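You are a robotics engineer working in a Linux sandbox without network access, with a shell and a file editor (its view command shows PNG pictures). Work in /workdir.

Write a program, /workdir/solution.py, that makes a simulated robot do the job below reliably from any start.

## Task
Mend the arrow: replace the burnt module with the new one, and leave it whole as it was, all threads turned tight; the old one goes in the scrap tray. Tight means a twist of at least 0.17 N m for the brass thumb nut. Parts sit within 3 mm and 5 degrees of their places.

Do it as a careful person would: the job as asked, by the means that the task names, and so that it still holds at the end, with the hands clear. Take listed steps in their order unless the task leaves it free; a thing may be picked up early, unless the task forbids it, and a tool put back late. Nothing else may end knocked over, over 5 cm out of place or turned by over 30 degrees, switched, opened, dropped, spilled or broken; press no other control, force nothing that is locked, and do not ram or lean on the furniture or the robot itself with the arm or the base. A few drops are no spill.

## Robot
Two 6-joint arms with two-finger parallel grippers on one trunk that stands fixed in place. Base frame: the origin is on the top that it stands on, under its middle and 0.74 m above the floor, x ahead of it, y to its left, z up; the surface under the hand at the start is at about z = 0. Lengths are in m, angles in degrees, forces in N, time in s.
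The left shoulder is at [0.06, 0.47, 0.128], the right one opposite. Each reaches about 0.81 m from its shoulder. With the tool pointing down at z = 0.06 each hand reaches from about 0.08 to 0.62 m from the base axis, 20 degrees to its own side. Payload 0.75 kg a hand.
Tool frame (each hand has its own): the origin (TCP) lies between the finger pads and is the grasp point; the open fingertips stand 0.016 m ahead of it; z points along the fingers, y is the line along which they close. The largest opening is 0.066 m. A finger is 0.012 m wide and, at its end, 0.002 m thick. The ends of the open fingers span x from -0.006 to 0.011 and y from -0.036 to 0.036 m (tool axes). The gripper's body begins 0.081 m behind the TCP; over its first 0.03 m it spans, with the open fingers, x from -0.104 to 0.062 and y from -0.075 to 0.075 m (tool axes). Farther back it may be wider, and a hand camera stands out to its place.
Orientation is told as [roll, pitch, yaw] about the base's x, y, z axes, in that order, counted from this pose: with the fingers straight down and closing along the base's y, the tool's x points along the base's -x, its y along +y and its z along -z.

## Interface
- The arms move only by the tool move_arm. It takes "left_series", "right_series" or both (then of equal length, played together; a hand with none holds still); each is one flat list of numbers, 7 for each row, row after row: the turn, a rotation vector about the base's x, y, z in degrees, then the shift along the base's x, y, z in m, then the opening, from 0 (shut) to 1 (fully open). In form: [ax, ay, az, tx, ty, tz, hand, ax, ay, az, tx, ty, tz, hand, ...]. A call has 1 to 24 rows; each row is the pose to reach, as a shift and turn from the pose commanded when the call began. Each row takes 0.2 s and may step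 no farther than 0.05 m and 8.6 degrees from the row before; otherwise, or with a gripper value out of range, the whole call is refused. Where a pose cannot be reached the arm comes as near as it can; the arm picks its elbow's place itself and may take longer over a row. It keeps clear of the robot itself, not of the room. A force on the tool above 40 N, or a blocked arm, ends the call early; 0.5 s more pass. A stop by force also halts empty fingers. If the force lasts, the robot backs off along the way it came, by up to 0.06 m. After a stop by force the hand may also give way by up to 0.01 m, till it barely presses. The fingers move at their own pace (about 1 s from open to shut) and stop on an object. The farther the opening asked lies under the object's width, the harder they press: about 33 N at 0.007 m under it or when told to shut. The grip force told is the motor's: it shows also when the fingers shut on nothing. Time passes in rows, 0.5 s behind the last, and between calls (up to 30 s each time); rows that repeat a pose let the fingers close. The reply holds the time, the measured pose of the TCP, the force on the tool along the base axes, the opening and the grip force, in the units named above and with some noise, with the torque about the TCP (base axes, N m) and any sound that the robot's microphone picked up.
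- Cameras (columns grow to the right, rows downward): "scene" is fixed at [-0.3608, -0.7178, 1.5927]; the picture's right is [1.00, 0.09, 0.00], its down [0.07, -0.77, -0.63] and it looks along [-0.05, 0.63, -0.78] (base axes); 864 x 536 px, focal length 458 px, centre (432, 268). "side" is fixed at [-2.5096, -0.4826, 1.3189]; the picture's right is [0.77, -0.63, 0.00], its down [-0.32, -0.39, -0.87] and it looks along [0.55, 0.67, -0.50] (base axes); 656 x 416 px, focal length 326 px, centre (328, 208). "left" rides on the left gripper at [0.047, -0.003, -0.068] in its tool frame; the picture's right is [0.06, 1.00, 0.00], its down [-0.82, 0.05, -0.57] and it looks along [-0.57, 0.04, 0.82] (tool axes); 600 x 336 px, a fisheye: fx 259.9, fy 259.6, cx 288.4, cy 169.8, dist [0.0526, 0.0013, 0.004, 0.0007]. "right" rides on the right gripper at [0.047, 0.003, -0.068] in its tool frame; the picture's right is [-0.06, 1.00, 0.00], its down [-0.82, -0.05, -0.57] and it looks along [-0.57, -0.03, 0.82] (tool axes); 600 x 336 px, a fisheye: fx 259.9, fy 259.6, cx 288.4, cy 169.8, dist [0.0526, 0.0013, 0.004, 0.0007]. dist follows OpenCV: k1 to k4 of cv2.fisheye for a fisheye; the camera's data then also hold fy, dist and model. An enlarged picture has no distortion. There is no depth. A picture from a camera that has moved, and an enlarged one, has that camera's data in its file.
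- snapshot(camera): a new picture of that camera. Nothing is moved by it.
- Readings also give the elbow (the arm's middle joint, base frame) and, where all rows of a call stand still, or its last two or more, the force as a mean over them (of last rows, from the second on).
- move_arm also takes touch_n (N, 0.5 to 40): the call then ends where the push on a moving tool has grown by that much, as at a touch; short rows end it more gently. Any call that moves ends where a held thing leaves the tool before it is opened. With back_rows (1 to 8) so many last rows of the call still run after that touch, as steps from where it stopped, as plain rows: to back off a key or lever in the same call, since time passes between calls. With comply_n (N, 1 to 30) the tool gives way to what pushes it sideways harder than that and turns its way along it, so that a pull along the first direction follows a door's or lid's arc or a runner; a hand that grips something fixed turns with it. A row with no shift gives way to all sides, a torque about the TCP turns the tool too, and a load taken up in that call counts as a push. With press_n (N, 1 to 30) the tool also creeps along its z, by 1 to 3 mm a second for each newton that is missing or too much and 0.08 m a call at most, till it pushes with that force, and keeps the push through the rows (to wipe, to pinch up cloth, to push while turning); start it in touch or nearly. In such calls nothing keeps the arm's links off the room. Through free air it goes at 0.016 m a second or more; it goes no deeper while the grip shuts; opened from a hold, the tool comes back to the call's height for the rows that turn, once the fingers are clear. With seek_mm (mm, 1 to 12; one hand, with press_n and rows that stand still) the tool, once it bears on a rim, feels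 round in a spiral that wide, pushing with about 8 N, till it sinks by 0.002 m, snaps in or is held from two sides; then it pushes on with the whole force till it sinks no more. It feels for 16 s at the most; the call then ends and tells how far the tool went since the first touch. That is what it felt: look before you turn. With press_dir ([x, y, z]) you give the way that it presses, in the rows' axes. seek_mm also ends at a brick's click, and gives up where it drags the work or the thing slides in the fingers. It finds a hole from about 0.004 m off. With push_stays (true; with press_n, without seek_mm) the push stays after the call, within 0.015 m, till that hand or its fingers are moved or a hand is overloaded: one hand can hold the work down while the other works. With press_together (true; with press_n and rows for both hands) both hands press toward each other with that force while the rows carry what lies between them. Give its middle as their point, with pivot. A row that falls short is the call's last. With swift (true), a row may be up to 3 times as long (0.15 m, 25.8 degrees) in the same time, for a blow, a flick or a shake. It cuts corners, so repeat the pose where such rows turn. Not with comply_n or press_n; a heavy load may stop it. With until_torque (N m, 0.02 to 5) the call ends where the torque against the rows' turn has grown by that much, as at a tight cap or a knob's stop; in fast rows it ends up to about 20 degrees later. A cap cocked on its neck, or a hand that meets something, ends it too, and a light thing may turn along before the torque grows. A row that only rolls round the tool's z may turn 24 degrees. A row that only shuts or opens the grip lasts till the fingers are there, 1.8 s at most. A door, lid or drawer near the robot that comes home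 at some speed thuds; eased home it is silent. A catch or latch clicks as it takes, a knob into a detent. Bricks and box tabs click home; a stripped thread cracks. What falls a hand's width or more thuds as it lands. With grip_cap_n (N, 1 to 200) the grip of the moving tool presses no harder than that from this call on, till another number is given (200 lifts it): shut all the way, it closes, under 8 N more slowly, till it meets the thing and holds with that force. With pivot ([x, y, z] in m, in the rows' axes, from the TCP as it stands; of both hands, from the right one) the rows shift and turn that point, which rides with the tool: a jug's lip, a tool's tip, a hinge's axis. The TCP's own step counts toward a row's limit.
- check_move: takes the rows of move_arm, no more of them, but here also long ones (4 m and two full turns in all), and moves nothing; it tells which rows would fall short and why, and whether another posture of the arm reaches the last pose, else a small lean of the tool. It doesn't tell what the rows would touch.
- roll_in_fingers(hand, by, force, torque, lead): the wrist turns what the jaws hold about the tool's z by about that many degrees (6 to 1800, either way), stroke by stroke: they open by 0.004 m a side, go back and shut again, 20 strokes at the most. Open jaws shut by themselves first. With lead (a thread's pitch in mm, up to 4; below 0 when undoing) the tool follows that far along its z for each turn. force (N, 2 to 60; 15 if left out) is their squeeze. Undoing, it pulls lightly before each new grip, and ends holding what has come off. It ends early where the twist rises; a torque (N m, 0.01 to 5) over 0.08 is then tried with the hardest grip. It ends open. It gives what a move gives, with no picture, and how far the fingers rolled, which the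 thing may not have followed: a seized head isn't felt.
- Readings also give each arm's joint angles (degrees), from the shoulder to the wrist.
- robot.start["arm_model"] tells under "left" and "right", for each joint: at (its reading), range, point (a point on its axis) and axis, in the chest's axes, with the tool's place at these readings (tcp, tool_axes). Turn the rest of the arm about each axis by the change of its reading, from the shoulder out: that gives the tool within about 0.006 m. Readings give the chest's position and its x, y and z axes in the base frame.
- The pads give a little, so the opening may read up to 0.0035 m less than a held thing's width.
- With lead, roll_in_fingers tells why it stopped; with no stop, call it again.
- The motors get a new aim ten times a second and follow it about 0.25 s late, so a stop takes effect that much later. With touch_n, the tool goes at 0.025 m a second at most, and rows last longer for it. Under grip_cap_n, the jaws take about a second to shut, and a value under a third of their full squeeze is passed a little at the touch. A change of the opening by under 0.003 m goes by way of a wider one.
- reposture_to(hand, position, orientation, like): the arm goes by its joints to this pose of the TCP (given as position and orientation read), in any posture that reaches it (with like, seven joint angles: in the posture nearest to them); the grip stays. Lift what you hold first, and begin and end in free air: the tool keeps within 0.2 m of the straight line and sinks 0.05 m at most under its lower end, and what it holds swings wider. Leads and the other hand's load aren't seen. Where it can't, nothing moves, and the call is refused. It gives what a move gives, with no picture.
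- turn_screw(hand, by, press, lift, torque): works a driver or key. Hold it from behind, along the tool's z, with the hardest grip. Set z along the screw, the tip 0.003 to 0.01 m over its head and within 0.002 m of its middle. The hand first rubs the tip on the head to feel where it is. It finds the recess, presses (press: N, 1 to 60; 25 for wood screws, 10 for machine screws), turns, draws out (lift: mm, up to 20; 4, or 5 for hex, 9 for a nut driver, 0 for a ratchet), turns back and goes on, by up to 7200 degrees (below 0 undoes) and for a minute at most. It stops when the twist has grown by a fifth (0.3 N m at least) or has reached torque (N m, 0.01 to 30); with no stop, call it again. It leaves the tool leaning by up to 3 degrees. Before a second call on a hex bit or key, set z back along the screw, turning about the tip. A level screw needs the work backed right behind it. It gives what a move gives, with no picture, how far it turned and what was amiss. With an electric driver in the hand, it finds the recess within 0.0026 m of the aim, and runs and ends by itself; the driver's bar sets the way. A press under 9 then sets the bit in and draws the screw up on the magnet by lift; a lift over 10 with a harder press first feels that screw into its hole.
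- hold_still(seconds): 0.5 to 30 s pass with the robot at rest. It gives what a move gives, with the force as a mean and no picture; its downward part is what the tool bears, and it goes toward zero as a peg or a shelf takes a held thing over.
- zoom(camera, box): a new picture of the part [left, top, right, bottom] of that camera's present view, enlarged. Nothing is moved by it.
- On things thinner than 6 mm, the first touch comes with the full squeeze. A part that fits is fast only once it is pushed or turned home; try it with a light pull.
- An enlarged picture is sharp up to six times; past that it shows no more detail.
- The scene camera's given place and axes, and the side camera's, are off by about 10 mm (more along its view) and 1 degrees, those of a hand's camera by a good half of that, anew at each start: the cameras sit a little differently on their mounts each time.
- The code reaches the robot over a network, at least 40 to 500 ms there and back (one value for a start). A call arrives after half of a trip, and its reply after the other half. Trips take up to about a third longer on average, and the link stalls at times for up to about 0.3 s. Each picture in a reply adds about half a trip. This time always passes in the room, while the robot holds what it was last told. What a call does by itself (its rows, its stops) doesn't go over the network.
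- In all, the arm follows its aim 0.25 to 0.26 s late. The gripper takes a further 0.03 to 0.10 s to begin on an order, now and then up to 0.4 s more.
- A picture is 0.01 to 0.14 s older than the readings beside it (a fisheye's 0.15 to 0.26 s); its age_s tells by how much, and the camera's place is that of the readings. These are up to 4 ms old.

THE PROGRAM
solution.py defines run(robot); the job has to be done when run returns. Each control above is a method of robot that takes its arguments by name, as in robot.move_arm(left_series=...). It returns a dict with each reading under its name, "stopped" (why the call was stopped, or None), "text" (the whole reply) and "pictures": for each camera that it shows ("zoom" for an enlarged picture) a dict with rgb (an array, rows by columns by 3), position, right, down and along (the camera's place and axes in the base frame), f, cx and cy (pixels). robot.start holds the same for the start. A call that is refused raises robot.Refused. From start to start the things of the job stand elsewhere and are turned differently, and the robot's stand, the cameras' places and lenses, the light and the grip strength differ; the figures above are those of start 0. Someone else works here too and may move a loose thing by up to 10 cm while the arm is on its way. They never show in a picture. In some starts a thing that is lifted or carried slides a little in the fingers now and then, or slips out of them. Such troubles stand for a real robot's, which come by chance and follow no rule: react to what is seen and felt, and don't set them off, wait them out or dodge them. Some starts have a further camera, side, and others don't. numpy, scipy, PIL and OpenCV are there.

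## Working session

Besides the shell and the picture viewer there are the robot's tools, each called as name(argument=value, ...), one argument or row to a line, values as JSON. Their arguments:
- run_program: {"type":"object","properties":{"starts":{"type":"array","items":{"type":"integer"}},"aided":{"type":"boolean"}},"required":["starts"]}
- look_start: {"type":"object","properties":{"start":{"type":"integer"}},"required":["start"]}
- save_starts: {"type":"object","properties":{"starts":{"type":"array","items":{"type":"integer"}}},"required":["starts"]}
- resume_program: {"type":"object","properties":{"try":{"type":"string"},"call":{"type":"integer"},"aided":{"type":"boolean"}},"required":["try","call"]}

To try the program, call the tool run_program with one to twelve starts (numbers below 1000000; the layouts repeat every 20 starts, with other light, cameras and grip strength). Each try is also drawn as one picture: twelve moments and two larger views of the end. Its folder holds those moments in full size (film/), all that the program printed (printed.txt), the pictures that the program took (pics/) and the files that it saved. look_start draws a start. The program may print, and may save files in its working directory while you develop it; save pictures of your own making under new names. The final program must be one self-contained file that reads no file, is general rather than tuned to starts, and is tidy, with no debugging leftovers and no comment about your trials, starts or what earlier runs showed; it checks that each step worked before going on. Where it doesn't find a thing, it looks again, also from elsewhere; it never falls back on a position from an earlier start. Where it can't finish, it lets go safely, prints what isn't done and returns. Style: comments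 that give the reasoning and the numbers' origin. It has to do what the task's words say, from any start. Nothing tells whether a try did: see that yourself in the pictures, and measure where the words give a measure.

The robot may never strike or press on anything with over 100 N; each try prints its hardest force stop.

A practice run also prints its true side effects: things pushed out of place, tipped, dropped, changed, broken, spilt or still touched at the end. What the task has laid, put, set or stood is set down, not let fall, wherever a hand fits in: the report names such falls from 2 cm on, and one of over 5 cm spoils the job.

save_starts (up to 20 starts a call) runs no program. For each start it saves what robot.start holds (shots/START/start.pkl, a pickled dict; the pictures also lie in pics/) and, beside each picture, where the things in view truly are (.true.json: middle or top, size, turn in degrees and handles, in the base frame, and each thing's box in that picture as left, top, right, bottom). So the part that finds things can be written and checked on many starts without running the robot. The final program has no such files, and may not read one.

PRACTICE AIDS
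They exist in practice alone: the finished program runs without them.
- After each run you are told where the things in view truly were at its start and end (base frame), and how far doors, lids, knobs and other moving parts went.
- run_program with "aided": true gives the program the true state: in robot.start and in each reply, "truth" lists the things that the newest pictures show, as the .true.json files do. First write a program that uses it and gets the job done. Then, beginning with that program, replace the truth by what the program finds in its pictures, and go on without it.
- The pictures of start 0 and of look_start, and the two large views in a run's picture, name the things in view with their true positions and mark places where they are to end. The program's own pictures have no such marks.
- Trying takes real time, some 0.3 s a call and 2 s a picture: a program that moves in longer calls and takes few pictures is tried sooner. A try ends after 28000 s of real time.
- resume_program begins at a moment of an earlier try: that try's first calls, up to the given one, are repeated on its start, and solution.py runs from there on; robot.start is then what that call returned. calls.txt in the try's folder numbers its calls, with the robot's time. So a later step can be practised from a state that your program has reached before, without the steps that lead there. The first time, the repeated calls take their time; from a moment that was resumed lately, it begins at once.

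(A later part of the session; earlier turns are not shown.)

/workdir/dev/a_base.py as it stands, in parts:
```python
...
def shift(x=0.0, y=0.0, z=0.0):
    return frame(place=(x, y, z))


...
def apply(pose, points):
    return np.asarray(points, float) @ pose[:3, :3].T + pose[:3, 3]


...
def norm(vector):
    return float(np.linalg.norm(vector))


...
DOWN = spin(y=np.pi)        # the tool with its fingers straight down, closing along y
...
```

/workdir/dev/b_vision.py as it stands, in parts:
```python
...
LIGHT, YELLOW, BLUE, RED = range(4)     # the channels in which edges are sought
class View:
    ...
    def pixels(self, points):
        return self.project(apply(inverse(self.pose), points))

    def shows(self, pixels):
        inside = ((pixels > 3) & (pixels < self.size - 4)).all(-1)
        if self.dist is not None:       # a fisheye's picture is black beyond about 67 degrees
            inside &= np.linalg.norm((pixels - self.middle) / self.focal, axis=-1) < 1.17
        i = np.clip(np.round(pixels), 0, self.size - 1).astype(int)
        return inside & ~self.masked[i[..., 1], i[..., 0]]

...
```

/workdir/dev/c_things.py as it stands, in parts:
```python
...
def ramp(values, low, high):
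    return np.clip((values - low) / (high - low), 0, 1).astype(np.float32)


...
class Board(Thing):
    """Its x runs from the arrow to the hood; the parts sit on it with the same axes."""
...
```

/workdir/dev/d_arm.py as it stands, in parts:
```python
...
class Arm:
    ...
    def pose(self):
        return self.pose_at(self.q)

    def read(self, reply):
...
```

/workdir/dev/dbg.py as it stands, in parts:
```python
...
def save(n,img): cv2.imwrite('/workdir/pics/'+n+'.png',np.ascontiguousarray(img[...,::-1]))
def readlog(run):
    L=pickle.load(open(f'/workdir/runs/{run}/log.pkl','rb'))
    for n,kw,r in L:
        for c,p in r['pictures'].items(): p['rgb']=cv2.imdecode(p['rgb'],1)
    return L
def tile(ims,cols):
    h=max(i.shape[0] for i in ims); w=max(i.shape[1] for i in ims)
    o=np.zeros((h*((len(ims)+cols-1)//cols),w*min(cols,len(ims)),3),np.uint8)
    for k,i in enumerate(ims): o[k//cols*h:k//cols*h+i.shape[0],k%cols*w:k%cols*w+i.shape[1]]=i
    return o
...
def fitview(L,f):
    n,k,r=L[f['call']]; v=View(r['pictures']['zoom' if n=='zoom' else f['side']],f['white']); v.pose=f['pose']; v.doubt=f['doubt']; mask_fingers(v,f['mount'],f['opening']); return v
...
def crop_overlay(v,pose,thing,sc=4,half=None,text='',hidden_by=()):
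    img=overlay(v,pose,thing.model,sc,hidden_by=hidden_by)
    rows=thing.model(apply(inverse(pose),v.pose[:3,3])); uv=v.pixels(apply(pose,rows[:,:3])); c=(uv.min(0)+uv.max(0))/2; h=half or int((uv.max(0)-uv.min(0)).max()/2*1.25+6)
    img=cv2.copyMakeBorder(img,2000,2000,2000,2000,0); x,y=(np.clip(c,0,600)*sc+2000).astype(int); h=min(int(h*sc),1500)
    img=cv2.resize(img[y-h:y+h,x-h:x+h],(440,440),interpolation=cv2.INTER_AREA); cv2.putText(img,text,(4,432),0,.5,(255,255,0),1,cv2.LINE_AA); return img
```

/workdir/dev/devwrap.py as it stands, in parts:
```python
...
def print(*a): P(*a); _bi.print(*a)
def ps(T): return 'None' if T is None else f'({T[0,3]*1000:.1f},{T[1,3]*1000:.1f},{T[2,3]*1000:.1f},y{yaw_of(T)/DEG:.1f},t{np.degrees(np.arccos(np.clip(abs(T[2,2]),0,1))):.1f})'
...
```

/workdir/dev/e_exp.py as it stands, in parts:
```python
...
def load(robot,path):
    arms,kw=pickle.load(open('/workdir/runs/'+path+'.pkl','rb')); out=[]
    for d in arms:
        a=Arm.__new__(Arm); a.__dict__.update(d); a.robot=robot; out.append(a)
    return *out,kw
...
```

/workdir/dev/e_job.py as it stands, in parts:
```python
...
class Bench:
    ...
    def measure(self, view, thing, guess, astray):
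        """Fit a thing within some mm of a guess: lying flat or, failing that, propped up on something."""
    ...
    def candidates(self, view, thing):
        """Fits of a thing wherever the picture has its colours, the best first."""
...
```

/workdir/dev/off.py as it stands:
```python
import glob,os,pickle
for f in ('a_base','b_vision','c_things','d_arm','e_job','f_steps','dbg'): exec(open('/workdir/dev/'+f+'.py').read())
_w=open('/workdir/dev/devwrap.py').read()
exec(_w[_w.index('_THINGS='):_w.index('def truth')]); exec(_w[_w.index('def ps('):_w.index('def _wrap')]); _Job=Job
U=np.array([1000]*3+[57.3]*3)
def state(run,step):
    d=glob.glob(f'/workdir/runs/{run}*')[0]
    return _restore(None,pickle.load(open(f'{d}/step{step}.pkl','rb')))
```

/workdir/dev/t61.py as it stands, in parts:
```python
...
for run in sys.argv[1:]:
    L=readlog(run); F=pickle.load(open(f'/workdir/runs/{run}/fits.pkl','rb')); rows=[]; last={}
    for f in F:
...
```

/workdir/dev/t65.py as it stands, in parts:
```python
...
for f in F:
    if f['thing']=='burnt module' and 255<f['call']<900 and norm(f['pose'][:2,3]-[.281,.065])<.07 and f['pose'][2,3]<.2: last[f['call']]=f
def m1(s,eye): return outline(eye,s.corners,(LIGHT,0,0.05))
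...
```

```bash
cd /workdir/dev; cat > t66.py <<'E'
exec(open('off.py').read())
import types,sys,time
L=readlog('042_start303'); F=pickle.load(open('/workdir/runs/042_start303/fits.pkl','rb'))
j=state('042_start303',2); j.burnt.seat=None
P0=np.array([.2815,.0628,.025]); last={}
for f in F:
    if 255<f['call']<916: last[f['call']]=f
rows=[]
for c,f in last.items():
    e=f['pose'][:3,3]-P0; ang=np.degrees(np.arccos(e[2]/norm(e)))
    if norm(e)<.23 and ang>24:
        v=fitview(L,f); p=v.pixels(P0+np.array([[0,0,0],[.02,0,0],[-.02,0,0],[0,.02,0],[0,-.02,0]]))
        if v.shows(p).all(): rows.append((ang,c,norm(e),v))
rows.sort(key=lambda r:-r[0]); ims=[]
for ang,c,d,v in rows[:12]:
    v.arm=types.SimpleNamespace(other=types.SimpleNamespace(pose=shift(0,-.5,.3)@DOWN,opening=.06))
    fs=j.candidates(v,j.burnt)
    g=j.measure(v,j.burnt,j.board.pose@Board.SOCKET,8)
    print(c,round(ang),round(d,2),' | '.join(f'{f.share:.2f}/{f.count} {ps(f.pose@shift(z=.0095))}' for f in fs[:1]),' || ',f'{g.share:.2f}/{g.count} {ps(g.pose@shift(z=.0095))}')
    v.rgb=v.rgb*1.5; ims.append(cv2.resize(crop_overlay(v,g.pose,j.burnt,text=f'{c} {ang:.0f}'),(330,330)))
save('a',tile(ims,4))
E
python3 t66.py
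```

```text
273 50 0.22 0.65/37 (294.8,73.0,22.8,y45.6,t0.0)  ||  0.53/29 (281.4,59.2,23.4,y-134.8,t0.1)
694 49 0.22 0.47/26 (283.0,61.4,25.9,y-148.9,t89.9)  ||  0.50/28 (281.5,59.1,23.3,y-134.8,t0.1)
398 47 0.22 0.51/36 (294.4,74.3,22.4,y45.2,t0.2)  ||  0.46/32 (277.1,65.0,23.1,y-134.9,t0.0)
325 42 0.2 0.49/34 (379.0,183.4,22.2,y-0.7,t0.1)  ||  0.54/38 (277.6,67.6,22.8,y-134.6,t0.0)
343 41 0.2 0.66/41 (295.7,72.2,22.1,y45.2,t0.2)  ||  0.66/41 (295.7,72.2,22.1,y-134.7,t0.2)
393 34 0.22 0.41/29 (289.4,57.9,36.8,y44.3,t90.0)  ||  0.46/32 (279.3,68.8,23.0,y-135.7,t0.0)
305 34 0.22 0.57/40 (295.2,44.2,22.5,y135.6,t0.2)  ||  0.49/34 (279.4,44.1,22.9,y-134.2,t0.2)
886 34 0.22 0.51/36 (295.4,44.2,22.3,y135.2,t0.2)  ||  0.47/33 (279.1,68.8,22.8,y-135.4,t0.0)
569 33 0.22   ||  0.50/35 (279.9,44.1,22.9,y-134.2,t0.2)
489 33 0.22   ||  0.47/33 (279.1,68.9,22.9,y-135.2,t0.0)
643 33 0.22 0.41/29 (290.2,57.2,37.2,y45.1,t90.0)  ||  0.49/34 (279.4,69.0,22.9,y-135.4,t0.0)
603 32 0.16 0.42/25 (269.2,74.8,25.6,y114.9,t90.0)  ||  0.50/35 (254.7,41.7,22.2,y-134.4,t0.2)
```

View /workdir/pics/a.png

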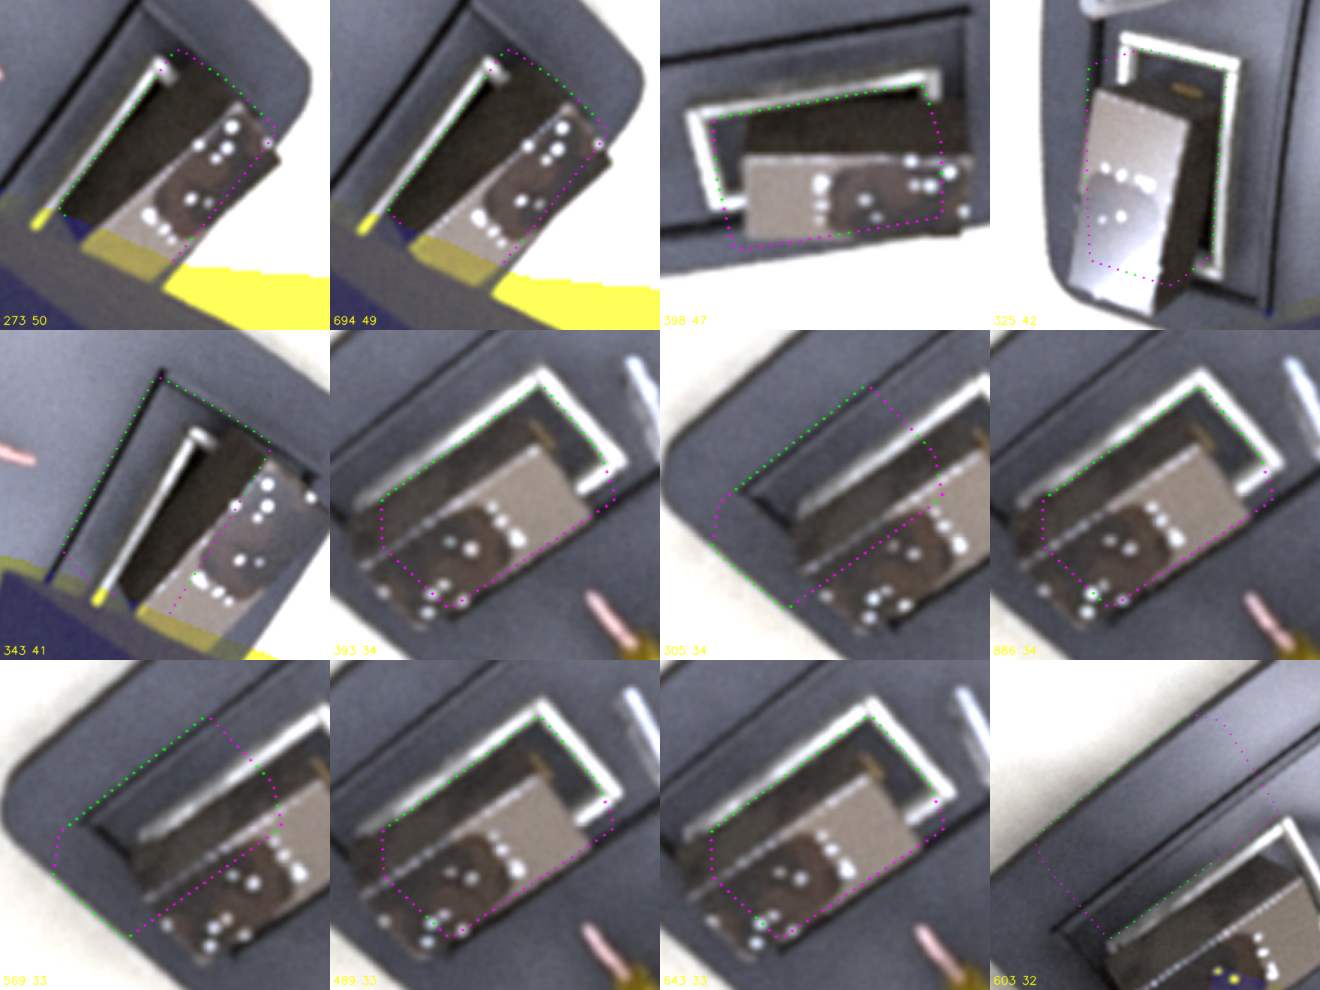

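```bash
cd /workdir/dev; cat > t67.py <<'E'
exec(open('off.py').read())
def soot(v):
    l,b,r=v.channels[[LIGHT,BLUE,RED]]
    b=cv2.GaussianBlur(b,(0,0),.7)
    return ramp(l,.75,.45)*ramp(b/(l+.05),.14,0.0)*ramp(r,.2,.1)
ims=[]
def add(L,f,P0):
    v=fitview(L,f); p=v.pixels(P0).astype(int); h=int(.045*260/norm(v.pose[:3,3]-P0))
    cut=lambda im: cv2.resize(cv2.copyMakeBorder(im,200,200,200,200,0)[p[1]+200-h:p[1]+200+h,p[0]+200-h:p[0]+200+h],(200,200))
    ims.append(np.hstack([cut(np.clip(v.rgb*300,0,255).astype(np.uint8)),cut(np.repeat((soot(v)*255).astype(np.uint8)[...,None],3,2))]))
L=readlog('042_start303'); F=pickle.load(open('/workdir/runs/042_start303/fits.pkl','rb'))
for c in (273,398,325,393,261,277,310,352): add(L,[f for f in F if f['call']==c][0],np.array([.2815,.0628,.025]))
for run in ('040_start201','040_start204','040_start211','040_start214'):
    L=readlog(run); F=pickle.load(open(f'/workdir/runs/{run}/fits.pkl','rb')); last={f['call']:f for f in F if f['thing']=='burnt module'}
    for f in list(last.values())[-3:]: add(L,f,apply(f['fit'],[0,0,.01]))
save('a',tile(ims,4))
E
python3 t67.py
```

```text
(no output)
```

View /workdir/pics/a.png

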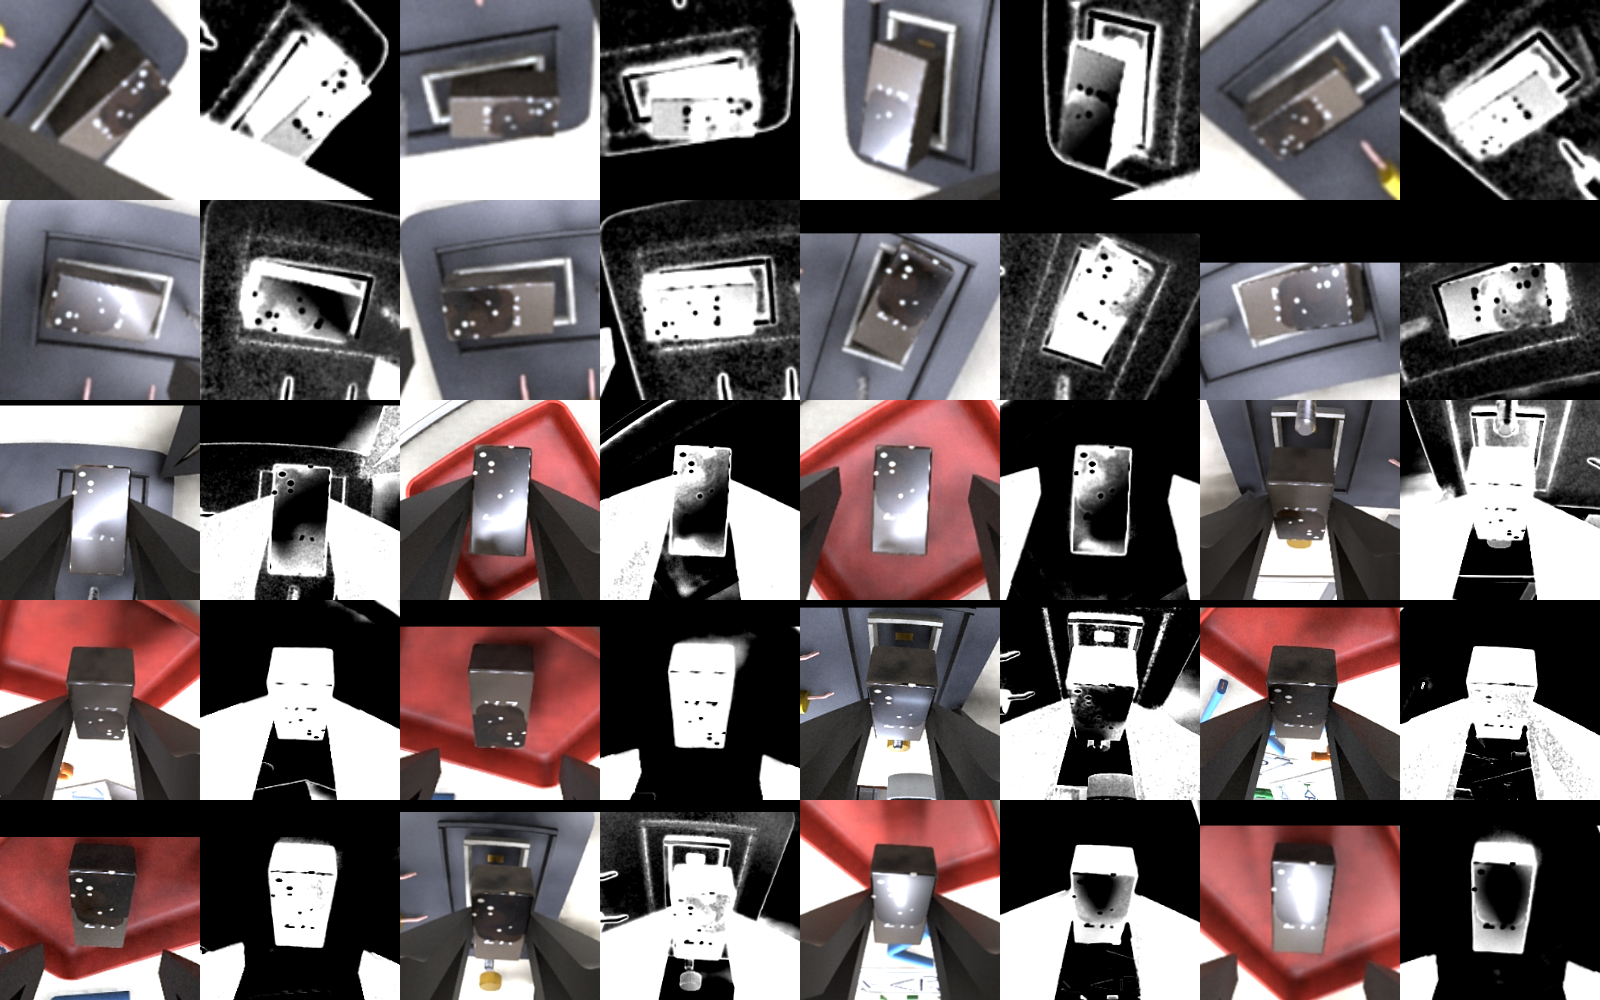

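```bash
cd /workdir/dev; wc -l a_base.py b_vision.py c_things.py d_arm.py e_job.py f_steps.py devwrap.py; cat a_base.py; cat b_vision.py
```

```text
    98 a_base.py
   298 b_vision.py
   296 c_things.py
   266 d_arm.py
   380 e_job.py
   512 f_steps.py
   117 devwrap.py
  1967 total
from contextlib import suppress
from functools import lru_cache
from itertools import product

import cv2
import numpy as np
from scipy.ndimage import map_coordinates
from scipy.optimize import least_squares
from scipy.spatial.transform import Rotation

MM = 0.001
DEG = np.pi / 180


class Trouble(Exception):
    """A step has not worked; the text says what was seen or felt."""


class Moved(Trouble):
    """A thing is no longer where it was seen."""


# ---------------------------------------------------------------- poses (4 x 4 matrices)

def frame(turn=np.eye(3), place=(0, 0, 0)):
    pose = np.eye(4)
    pose[:3, :3], pose[:3, 3] = turn, place
    return pose


def shift(x=0.0, y=0.0, z=0.0):
    return frame(place=(x, y, z))


def spin(x=0.0, y=0.0, z=0.0):
    return frame(Rotation.from_rotvec([x, y, z]).as_matrix())


def flat(x, y, yaw, z=0.0):
    return shift(x, y, z) @ spin(z=yaw)


def nudge(six):
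    return shift(*six[:3]) @ spin(*six[3:])


def inverse(pose):
    return frame(pose[:3, :3].T, -pose[:3, :3].T @ pose[:3, 3])


def apply(pose, points):
    return np.asarray(points, float) @ pose[:3, :3].T + pose[:3, 3]


def gap(to, origin):
    """Shift and rotation vector that lead from one pose to another, in their common axes."""
    turn = Rotation.from_matrix(to[:3, :3] @ origin[:3, :3].T).as_rotvec()
    return np.r_[to[:3, 3] - origin[:3, 3], turn]


def amounts(*six):
    """Three lengths in mm and three angles in degrees, as m and radians."""
    return np.array(six) * np.repeat([MM, DEG], 3)


def apart(a, b):
    """One measure for the distance between two poses: a turn counts as its arc 0.1 m out."""
    return norm(gap(a, b) * np.repeat([1, 0.1], 3))


def yaw_of(pose):
    return np.arctan2(pose[1, 0], pose[0, 0])


def wrap(angle):
    return (angle + np.pi) % (2 * np.pi) - np.pi


def norm(vector):
    return float(np.linalg.norm(vector))


def orthonormal(columns):
    u, _, v = np.linalg.svd(np.array(columns, float).T)
    return u @ v


DOWN = spin(y=np.pi)        # the tool with its fingers straight down, closing along y


def leaning(point, heading, lean, yaw):
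    """The tool's pose at a point: fingers down, turned by yaw, then leant towards a heading."""
    return shift(*point) @ spin(z=heading) @ spin(y=lean) @ spin(z=yaw - heading) @ DOWN


def read_pose(reply, side):
    turn = Rotation.from_euler('xyz', reply[side + '_orientation'], degrees=True).as_matrix()
    return frame(turn @ DOWN[:3, :3], reply[side + '_position'])


# ---------------------------------------------------------------- pictures

LIGHT, YELLOW, BLUE, RED = range(4)     # the channels in which edges are sought


class View:
    """One picture with its lens. `pose` (camera in the world) and `masked` (pixels covered
    by the fingers) are filled in by the arm that took it."""

    def __init__(self, data, white=None):
        self.focal = np.array([data['f'], data.get('fy', data['f'])])
        self.middle = np.array([data['cx'], data['cy']]) - 0.5
        self.dist = data.get('dist')
        self.pose = frame(orthonormal([data['right'], data['down'], data['along']]), data['position'])
        rgb = data['rgb'].astype(np.float32)
        self.size = np.array(rgb.shape[1::-1])
        self.masked, self.doubt = np.zeros(rgb.shape[:2], bool), np.zeros(6)
        if white is None:
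            # The pale bench fills most of the brighter part of a wide view, so it serves as the
            # white reference against exposure and colour cast.
            grey = rgb.mean(2)
            low, high = np.percentile(grey, [72, 92])
            white = np.maximum(np.median(rgb[(grey >= low) & (grey <= high)], axis=0), 20)
        self.white, self.rgb = white, rgb / np.float32(white)
        r, g, b = self.rgb.transpose(2, 0, 1)
        self.channels = np.stack([(r + g + b) / 3, (r + g) / 2 - b, b - r, r - g])

    def project(self, points):
        """Pixels of points that are given in the camera's frame."""
        xy, z = points[..., :2], points[..., 2]
        if self.dist is None:
            scale = 1 / np.maximum(z, 1e-4)
        else:
            r = np.linalg.norm(xy, axis=-1) + 1e-12
            t = np.arctan2(r, z)
            scale = t * np.polyval([*self.dist[::-1], 1], t * t) / r
        return xy * scale[..., None] * self.focal + self.middle

    def pixels(self, points):
        return self.project(apply(inverse(self.pose), points))

    def shows(self, pixels):
        inside = ((pixels > 3) & (pixels < self.size - 4)).all(-1)
        if self.dist is not None:       # a fisheye's picture is black beyond about 67 degrees
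            inside &= np.linalg.norm((pixels - self.middle) / self.focal, axis=-1) < 1.17
        i = np.clip(np.round(pixels), 0, self.size - 1).astype(int)
        return inside & ~self.masked[i[..., 1], i[..., 0]]

    def sample(self, channel, pixels):
        where = [np.broadcast_to(channel, pixels.shape[:-1]), pixels[..., 1], pixels[..., 0]]
        return map_coordinates(self.channels, where, order=1, mode='nearest')


# An edge model is a table with one row for each point on an edge: its place (3), the edge's
# direction (3), a direction across it (3), and its look (3). The look is a channel, whether that
# rises (+1) or falls (-1) across the edge or may do either (0), and the least step that counts.

def edge(a, b, across, look, step=2 * MM):
    a, b = np.array(a, float), np.array(b, float)
    count = max(2, int(norm(b - a) / step) + 1)
    rest = np.r_[(b - a) / norm(b - a), across, look]
    return np.hstack([np.linspace(a, b, count), np.tile(rest, (count, 1))])


def circle(radius, count):
    t = np.arange(count) * 2 * np.pi / count
    return radius * np.c_[np.cos(t), np.sin(t), 0 * t]


def ring(centre, radius, look, count):
    out = circle(1, count)
    return np.hstack([np.array(centre) + radius * out, np.cross([0, 0, 1], out), out, np.tile(look, (count, 1))])


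def bar_outline(eye, a, b, section, look, step=2 * MM):
    """The two outline edges, seen from `eye`, of a convex section that runs from a to b."""
    a, b, section = np.array(a, float), np.array(b, float), np.array(section, float)
    along = (b - a) / norm(b - a)
    rays = a + section - eye
    rays -= np.outer(rays @ along, along)
    ahead = rays.mean(0)
    bearing = np.arctan2(rays @ np.cross(along, ahead), rays @ ahead)
    return np.vstack([edge(a + section[i], b + section[i], way * np.cross(along, rays[i]) / norm(rays[i]), look, step)
                      for i, way in ((bearing.argmax(), 1), (bearing.argmin(), -1))])


def outline(eye, corners, look, count=70):
    """The outline of a convex body with these corners, seen from `eye`."""
    rays = corners - eye
    ahead = np.clip(0, rays.min(0), rays.max(0)) + 1e-6 * rays.mean(0)
    right = np.cross(ahead, [0.6, 0.7, 0.1])
    plane = np.c_[rays @ right * norm(ahead), rays @ np.cross(ahead, right)] / (rays @ ahead)[:, None]
    hull = cv2.convexHull(np.float32(plane / abs(plane).max() * 1000), returnPoints=False)[:, 0]
    loop = rays[np.r_[hull, hull[0]]]
    far = np.linalg.norm(loop, axis=1)
    reached = np.r_[0, np.cumsum(np.linalg.norm(np.diff(loop / far[:, None], axis=0), axis=1))]
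    i, part = np.divmod(np.interp((np.arange(count) + 0.5) / count * reached[-1], reached, np.arange(len(loop))), 1)
    i = i.astype(int)
    sides = loop[i + 1] - loop[i]
    along = sides / np.linalg.norm(sides, axis=1, keepdims=True)
    points = loop[i] + sides * part[:, None]
    return np.hstack([eye + points, along, np.cross(along, points) / far[i, None], np.tile(look, (count, 1))])


def rounded(width, length, radius, z, count=5):
    """The corners of a level oblong with rounded corners."""
    quarter = np.linspace(0, np.pi / 2, count)
    arc = np.c_[width / 2 - radius * (1 - np.cos(quarter)), length / 2 - radius * (1 - np.sin(quarter)), z + 0 * quarter]
    return np.vstack([arc * [x, y, 1] for x in (1, -1) for y in (1, -1)])


def behind_box(eye, points, pose, size, margin=0.0):
    """Which points a box (standing on the origin of `pose`) hides from the eye; not those on its near faces."""
    back = inverse(pose @ shift(z=size[2] / 2))
    eye, half = apply(back, eye), np.array(size) / 2 + margin
    rays = apply(back, points) - eye
    rays[abs(rays) < 1e-9] = 1e-9
    a, b = (-half - eye) / rays, (half - eye) / rays
    enter, leave = np.minimum(a, b).max(1), np.maximum(a, b).min(1)
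    return (enter < leave) & (leave > 0) & ((1 - enter) * np.linalg.norm(rays, axis=1) > 4 * MM)


def edge_normals(view, pose, rows):
    """Where the rows fall in the picture, with unit vectors along and across each edge."""
    points = apply(pose, rows[:, :3])
    pixels = view.project(points)
    along, across = (view.project(points + 1e-4 * rows[:, i:i + 3] @ pose[:3, :3].T) - pixels for i in (3, 6))
    along /= np.linalg.norm(along, axis=1, keepdims=True) + 1e-12
    normal = along[:, ::-1] * [-1, 1]
    normal *= np.where((normal * across).sum(1) < 0, -1, 1)[:, None]
    return pixels, along, normal


def seek_edges(view, pose, rows, reach):
    """For each row, the likeliest step in the picture within about `reach` pixels of it."""
    pixels, along, normal = edge_normals(view, pose, rows)
    steps = np.arange(-int(1.5 * reach) - 3, int(1.5 * reach) + 4.0)
    spots = (pixels[:, None, None] + normal[:, None, None] * steps[:, None, None]
             + along[:, None, None] * np.array([-1.5, 0, 1.5])[:, None])
    profile = view.sample(rows[:, 9, None, None], spots).mean(2)
    slope = profile[:, 2:] - profile[:, :-2]
    sign = np.where(rows[:, 10:11] == 0, np.sign(slope[:, 1:-1]), rows[:, 10:11])
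    left, top, right = slope[:, :-2] * sign, slope[:, 1:-1] * sign, slope[:, 2:] * sign
    strength = np.clip((left + right) / rows[:, 11:] - 0.5, 0, 1) * (top >= right) * (top > left)
    score = strength * np.sqrt(np.maximum(top, 0)) * np.exp(-0.5 * (steps[2:-2] / reach) ** 2)
    best = np.arange(len(rows)), score.argmax(1)
    left, top, right = left[best], top[best], right[best]
    offset = steps[best[1] + 2] + np.clip(0.5 * (left - right) / np.minimum(left - 2 * top + right, -1e-9), -0.5, 0.5)
    return pixels + normal * offset[:, None], normal, strength[best]


class Fit:
    """A model's pose in the world, as found in pictures. `share` is the part of its visible
    edge points that lie on an edge, and `count` their number."""

    def __init__(self, pose, share, count, covariance):
        self.pose, self.share, self.count, self.covariance = pose, share, count, covariance


def visible_rows(view, model, pose, hidden_by):
    rows = model(apply(inverse(pose), view.pose[:3, 3]))
    points = apply(pose, rows[:, :3])
    keep = view.shows(view.pixels(points))
    for box in hidden_by:
        keep &= ~behind_box(view.pose[:3, 3], points, *box, margin=1.0 * MM)
    return rows[keep]


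def search(view, model, guess, doubt, hidden_by, seed):
    """Draw poses round a guess, keep those whose edges have most contrast, and draw anew round
    them, ever more finely. This takes a fit past the wrong edges that lie near the right ones."""
    draw, mean, to_camera = np.random.default_rng(seed), np.zeros(6), inverse(view.pose)
    spread, weight = doubt, np.linalg.inv(doubt)
    for _ in range(9):
        rows = visible_rows(view, model, guess @ nudge(mean), hidden_by)
        rows = rows[::len(rows) // 110 + 1]
        if len(rows) < 5:
            break
        x = mean + draw.standard_normal((700, 6)) @ np.linalg.cholesky(spread).T
        moved = np.einsum('kij,nj->kni', Rotation.from_rotvec(x[:, 3:]).as_matrix(), rows[:, :3]) + x[:, None, :3]
        pixels = view.project(apply(to_camera @ guess, moved))
        normal = edge_normals(view, to_camera @ guess @ nudge(mean), rows)[2]
        width = max(0.5 * np.median((pixels * normal).sum(2).std(0)), 0.006 * view.focal[0])
        blurred = np.array([cv2.blur(c, (2 * int(width * 0.7) + 1,) * 2) for c in view.channels])
        outer, inner = (np.clip(np.round(pixels + way * width * normal), 0, view.size - 1).astype(int) for way in (1, -1))
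        channel = rows[:, 9].astype(int)
        step = blurred[channel, outer[..., 1], outer[..., 0]] - blurred[channel, inner[..., 1], inner[..., 0]]
        step = np.where(rows[:, 10] == 0, abs(step) / 2, step * rows[:, 10])
        score = (np.clip(step / rows[:, 11], -1, 2) * view.shows(pixels)).mean(1) - 0.004 * ((x @ weight) * x).sum(1)
        best = x[np.argsort(-score)[:35]]
        mean, spread = best.mean(0), np.cov(best.T) + 0.15 * spread
        if width <= 0.006 * view.focal[0]:
            break
    return mean


def fit_edges(shots, guess, doubt, x, hidden_by):
    """Move a model from the pose `guess` nudged by x until its edges lie on those of the pictures."""
    prior = np.linalg.inv(doubt)
    for angle in (0.025, 0.015, 0.009, 0.006, 0.006):     # how far off edges are sought, in radians
        pose, found = guess @ nudge(x), []
        for view, model in shots:
            rows, to_camera = visible_rows(view, model, pose, hidden_by), inverse(view.pose)
            if len(rows):
                found.append((view, to_camera, rows, *seek_edges(view, to_camera @ pose, rows, angle * view.focal[0])))
        if not found:
            return Fit(guess, 0.0, 0, doubt)

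        def misses(six):        # in radians, so that enlarged pictures count alike
            moved = guess @ nudge(six)
            return np.concatenate([((view.project(apply(to_camera @ moved, rows[:, :3])) - spot) * normal).sum(1)
                                   / view.focal[0] for view, to_camera, rows, spot, normal, _ in found])

        strength = np.concatenate([f[-1] for f in found])
        miss = misses(x)
        slopes = np.stack([misses(x + 1e-6 * unit) - miss for unit in np.eye(6)], 1) / 1e-6
        for k in range(5):
            scale = max(0.002, angle / (1.5 + k))
            # Neighbouring points err together, so five of them count as one.
            weight = strength / (1 + (miss / scale) ** 2) ** 2 / scale ** 2 / 5
            information = slopes.T @ (slopes * weight[:, None]) + prior
            change = -np.linalg.solve(information, slopes.T @ (weight * miss) + prior @ x)
            x, miss = x + change, miss + slopes @ change
    good = (abs(miss) < 0.004) & (strength > 0.2)
    return Fit(guess @ nudge(x), good.mean(), int(good.sum()), np.linalg.inv(information))


def locate(shots, guess, axes, freedom, hidden_by=(), tries=3):
    """The best fit of a model near a guess.

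    shots: pairs of a view and a model (a function of the eye's place in the model's frame), all
    taken from one place; freedom: how far the thing may be from the guess, along and about the
    axes of the pose `axes`; hidden_by: (pose, size) of boxes that may stand in the way."""
    view, model = shots[0]
    doubt = 1e-10 * np.eye(6)
    for pivot, amounts in ((axes, freedom), (view.pose, view.doubt)):
        pivot = inverse(guess) @ pivot
        turn = pivot[:3, :3]
        lever = np.block([[turn, np.cross(pivot[:3, 3], turn.T).T], [np.zeros((3, 3)), turn]]) * amounts
        doubt += lever @ lever.T
    fits = [fit_edges(shots, guess, doubt, np.zeros(6), hidden_by)]
    for seed in range(tries):
        if seed and max(fit.share for fit in fits) > 0.9:
            break
        fits.append(fit_edges(shots, guess, doubt, search(view, model, guess, doubt, hidden_by, seed), hidden_by))
    return max(fits, key=lambda fit: fit.share * fit.count)


def grid(*axes):
    return np.stack(np.meshgrid(*axes, indexing='ij'), -1).reshape(-1, len(axes))


# The outline of one finger in the tool's frame, y counted outward from its pad. It was
# triangulated from pictures at several openings: the outer edge on the camera's side, the tip,
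# and the pad's edge on the far side.
FINGER_BACK = np.array([(8.4, 1.55, 16), (14.29, 15.16, -14)]) * MM
FINGER_TIP = np.array([(8.4, -0.05, 16), (-1.4, -0.1, 16)]) * MM
FINGER_FAR = np.array([(-1.4, -0.14, 16), (-16.14, 4.02, -24)]) * MM
# A generous polygon round all that a finger covers in its hand's picture.
FINGER_COVER = np.array([(-2.5, -1, 16), (9.5, -1, 17), (9.5, 2, 17), (17, 17, -17), (25, 17, -30), (25, 120, -30),
                         (0, 120, -90), (-40, 7, -90)]) * MM


def on_finger(points, way, opening):
    return (points + [0, opening / 2, 0]) * [1, way, 1]


def finger_model(opening):
    rows = []
    for way in (1, -1):
        for ends, part, out, step in ((FINGER_BACK, (0.05, 0.9), (1, 0, 0), 1.2), (FINGER_TIP, (0.2, 0.8), (0, -way, 0), 0.5),
                                      (FINGER_FAR, (0.05, 1.0), (0, -way, 0), 1.5)):
            a, b = on_finger(ends, way, opening)
            rows.append(edge(a + (b - a) * part[0], a + (b - a) * part[1], out, (LIGHT, 1, 0.1), step * MM))
    return lambda eye: np.vstack(rows)


def find_mount(pictures, told):
    """The camera's true pose in the tool's frame, from (view, opening) pairs that show the bare
    fingers. The told mount is off by some 5 mm and half a degree."""
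    shots = []
    for view, opening in pictures:
        view.pose, view.doubt, view.masked = told, np.zeros(6), np.zeros_like(view.masked)
        shots.append((view, finger_model(opening)))
    fit = locate(shots, np.eye(4), told, amounts(7, 7, 7, 0.7, 0.7, 0.7), tries=5)
    return inverse(fit.pose) @ told, fit


def mask_fingers(view, mount, opening):
    mask = np.zeros(view.masked.shape, np.uint8)
    for way in (1, -1):
        corners = on_finger(FINGER_COVER, way, opening)
        outline = np.vstack([np.linspace(a, b, 12) for a, b in zip(corners, np.roll(corners, -1, 0))])
        pixels = np.clip(view.project(apply(inverse(mount), outline)), -5000, 5000)
        cv2.fillPoly(mask, [pixels.round().astype(np.int32)], 1)
    view.masked = mask > 0
```

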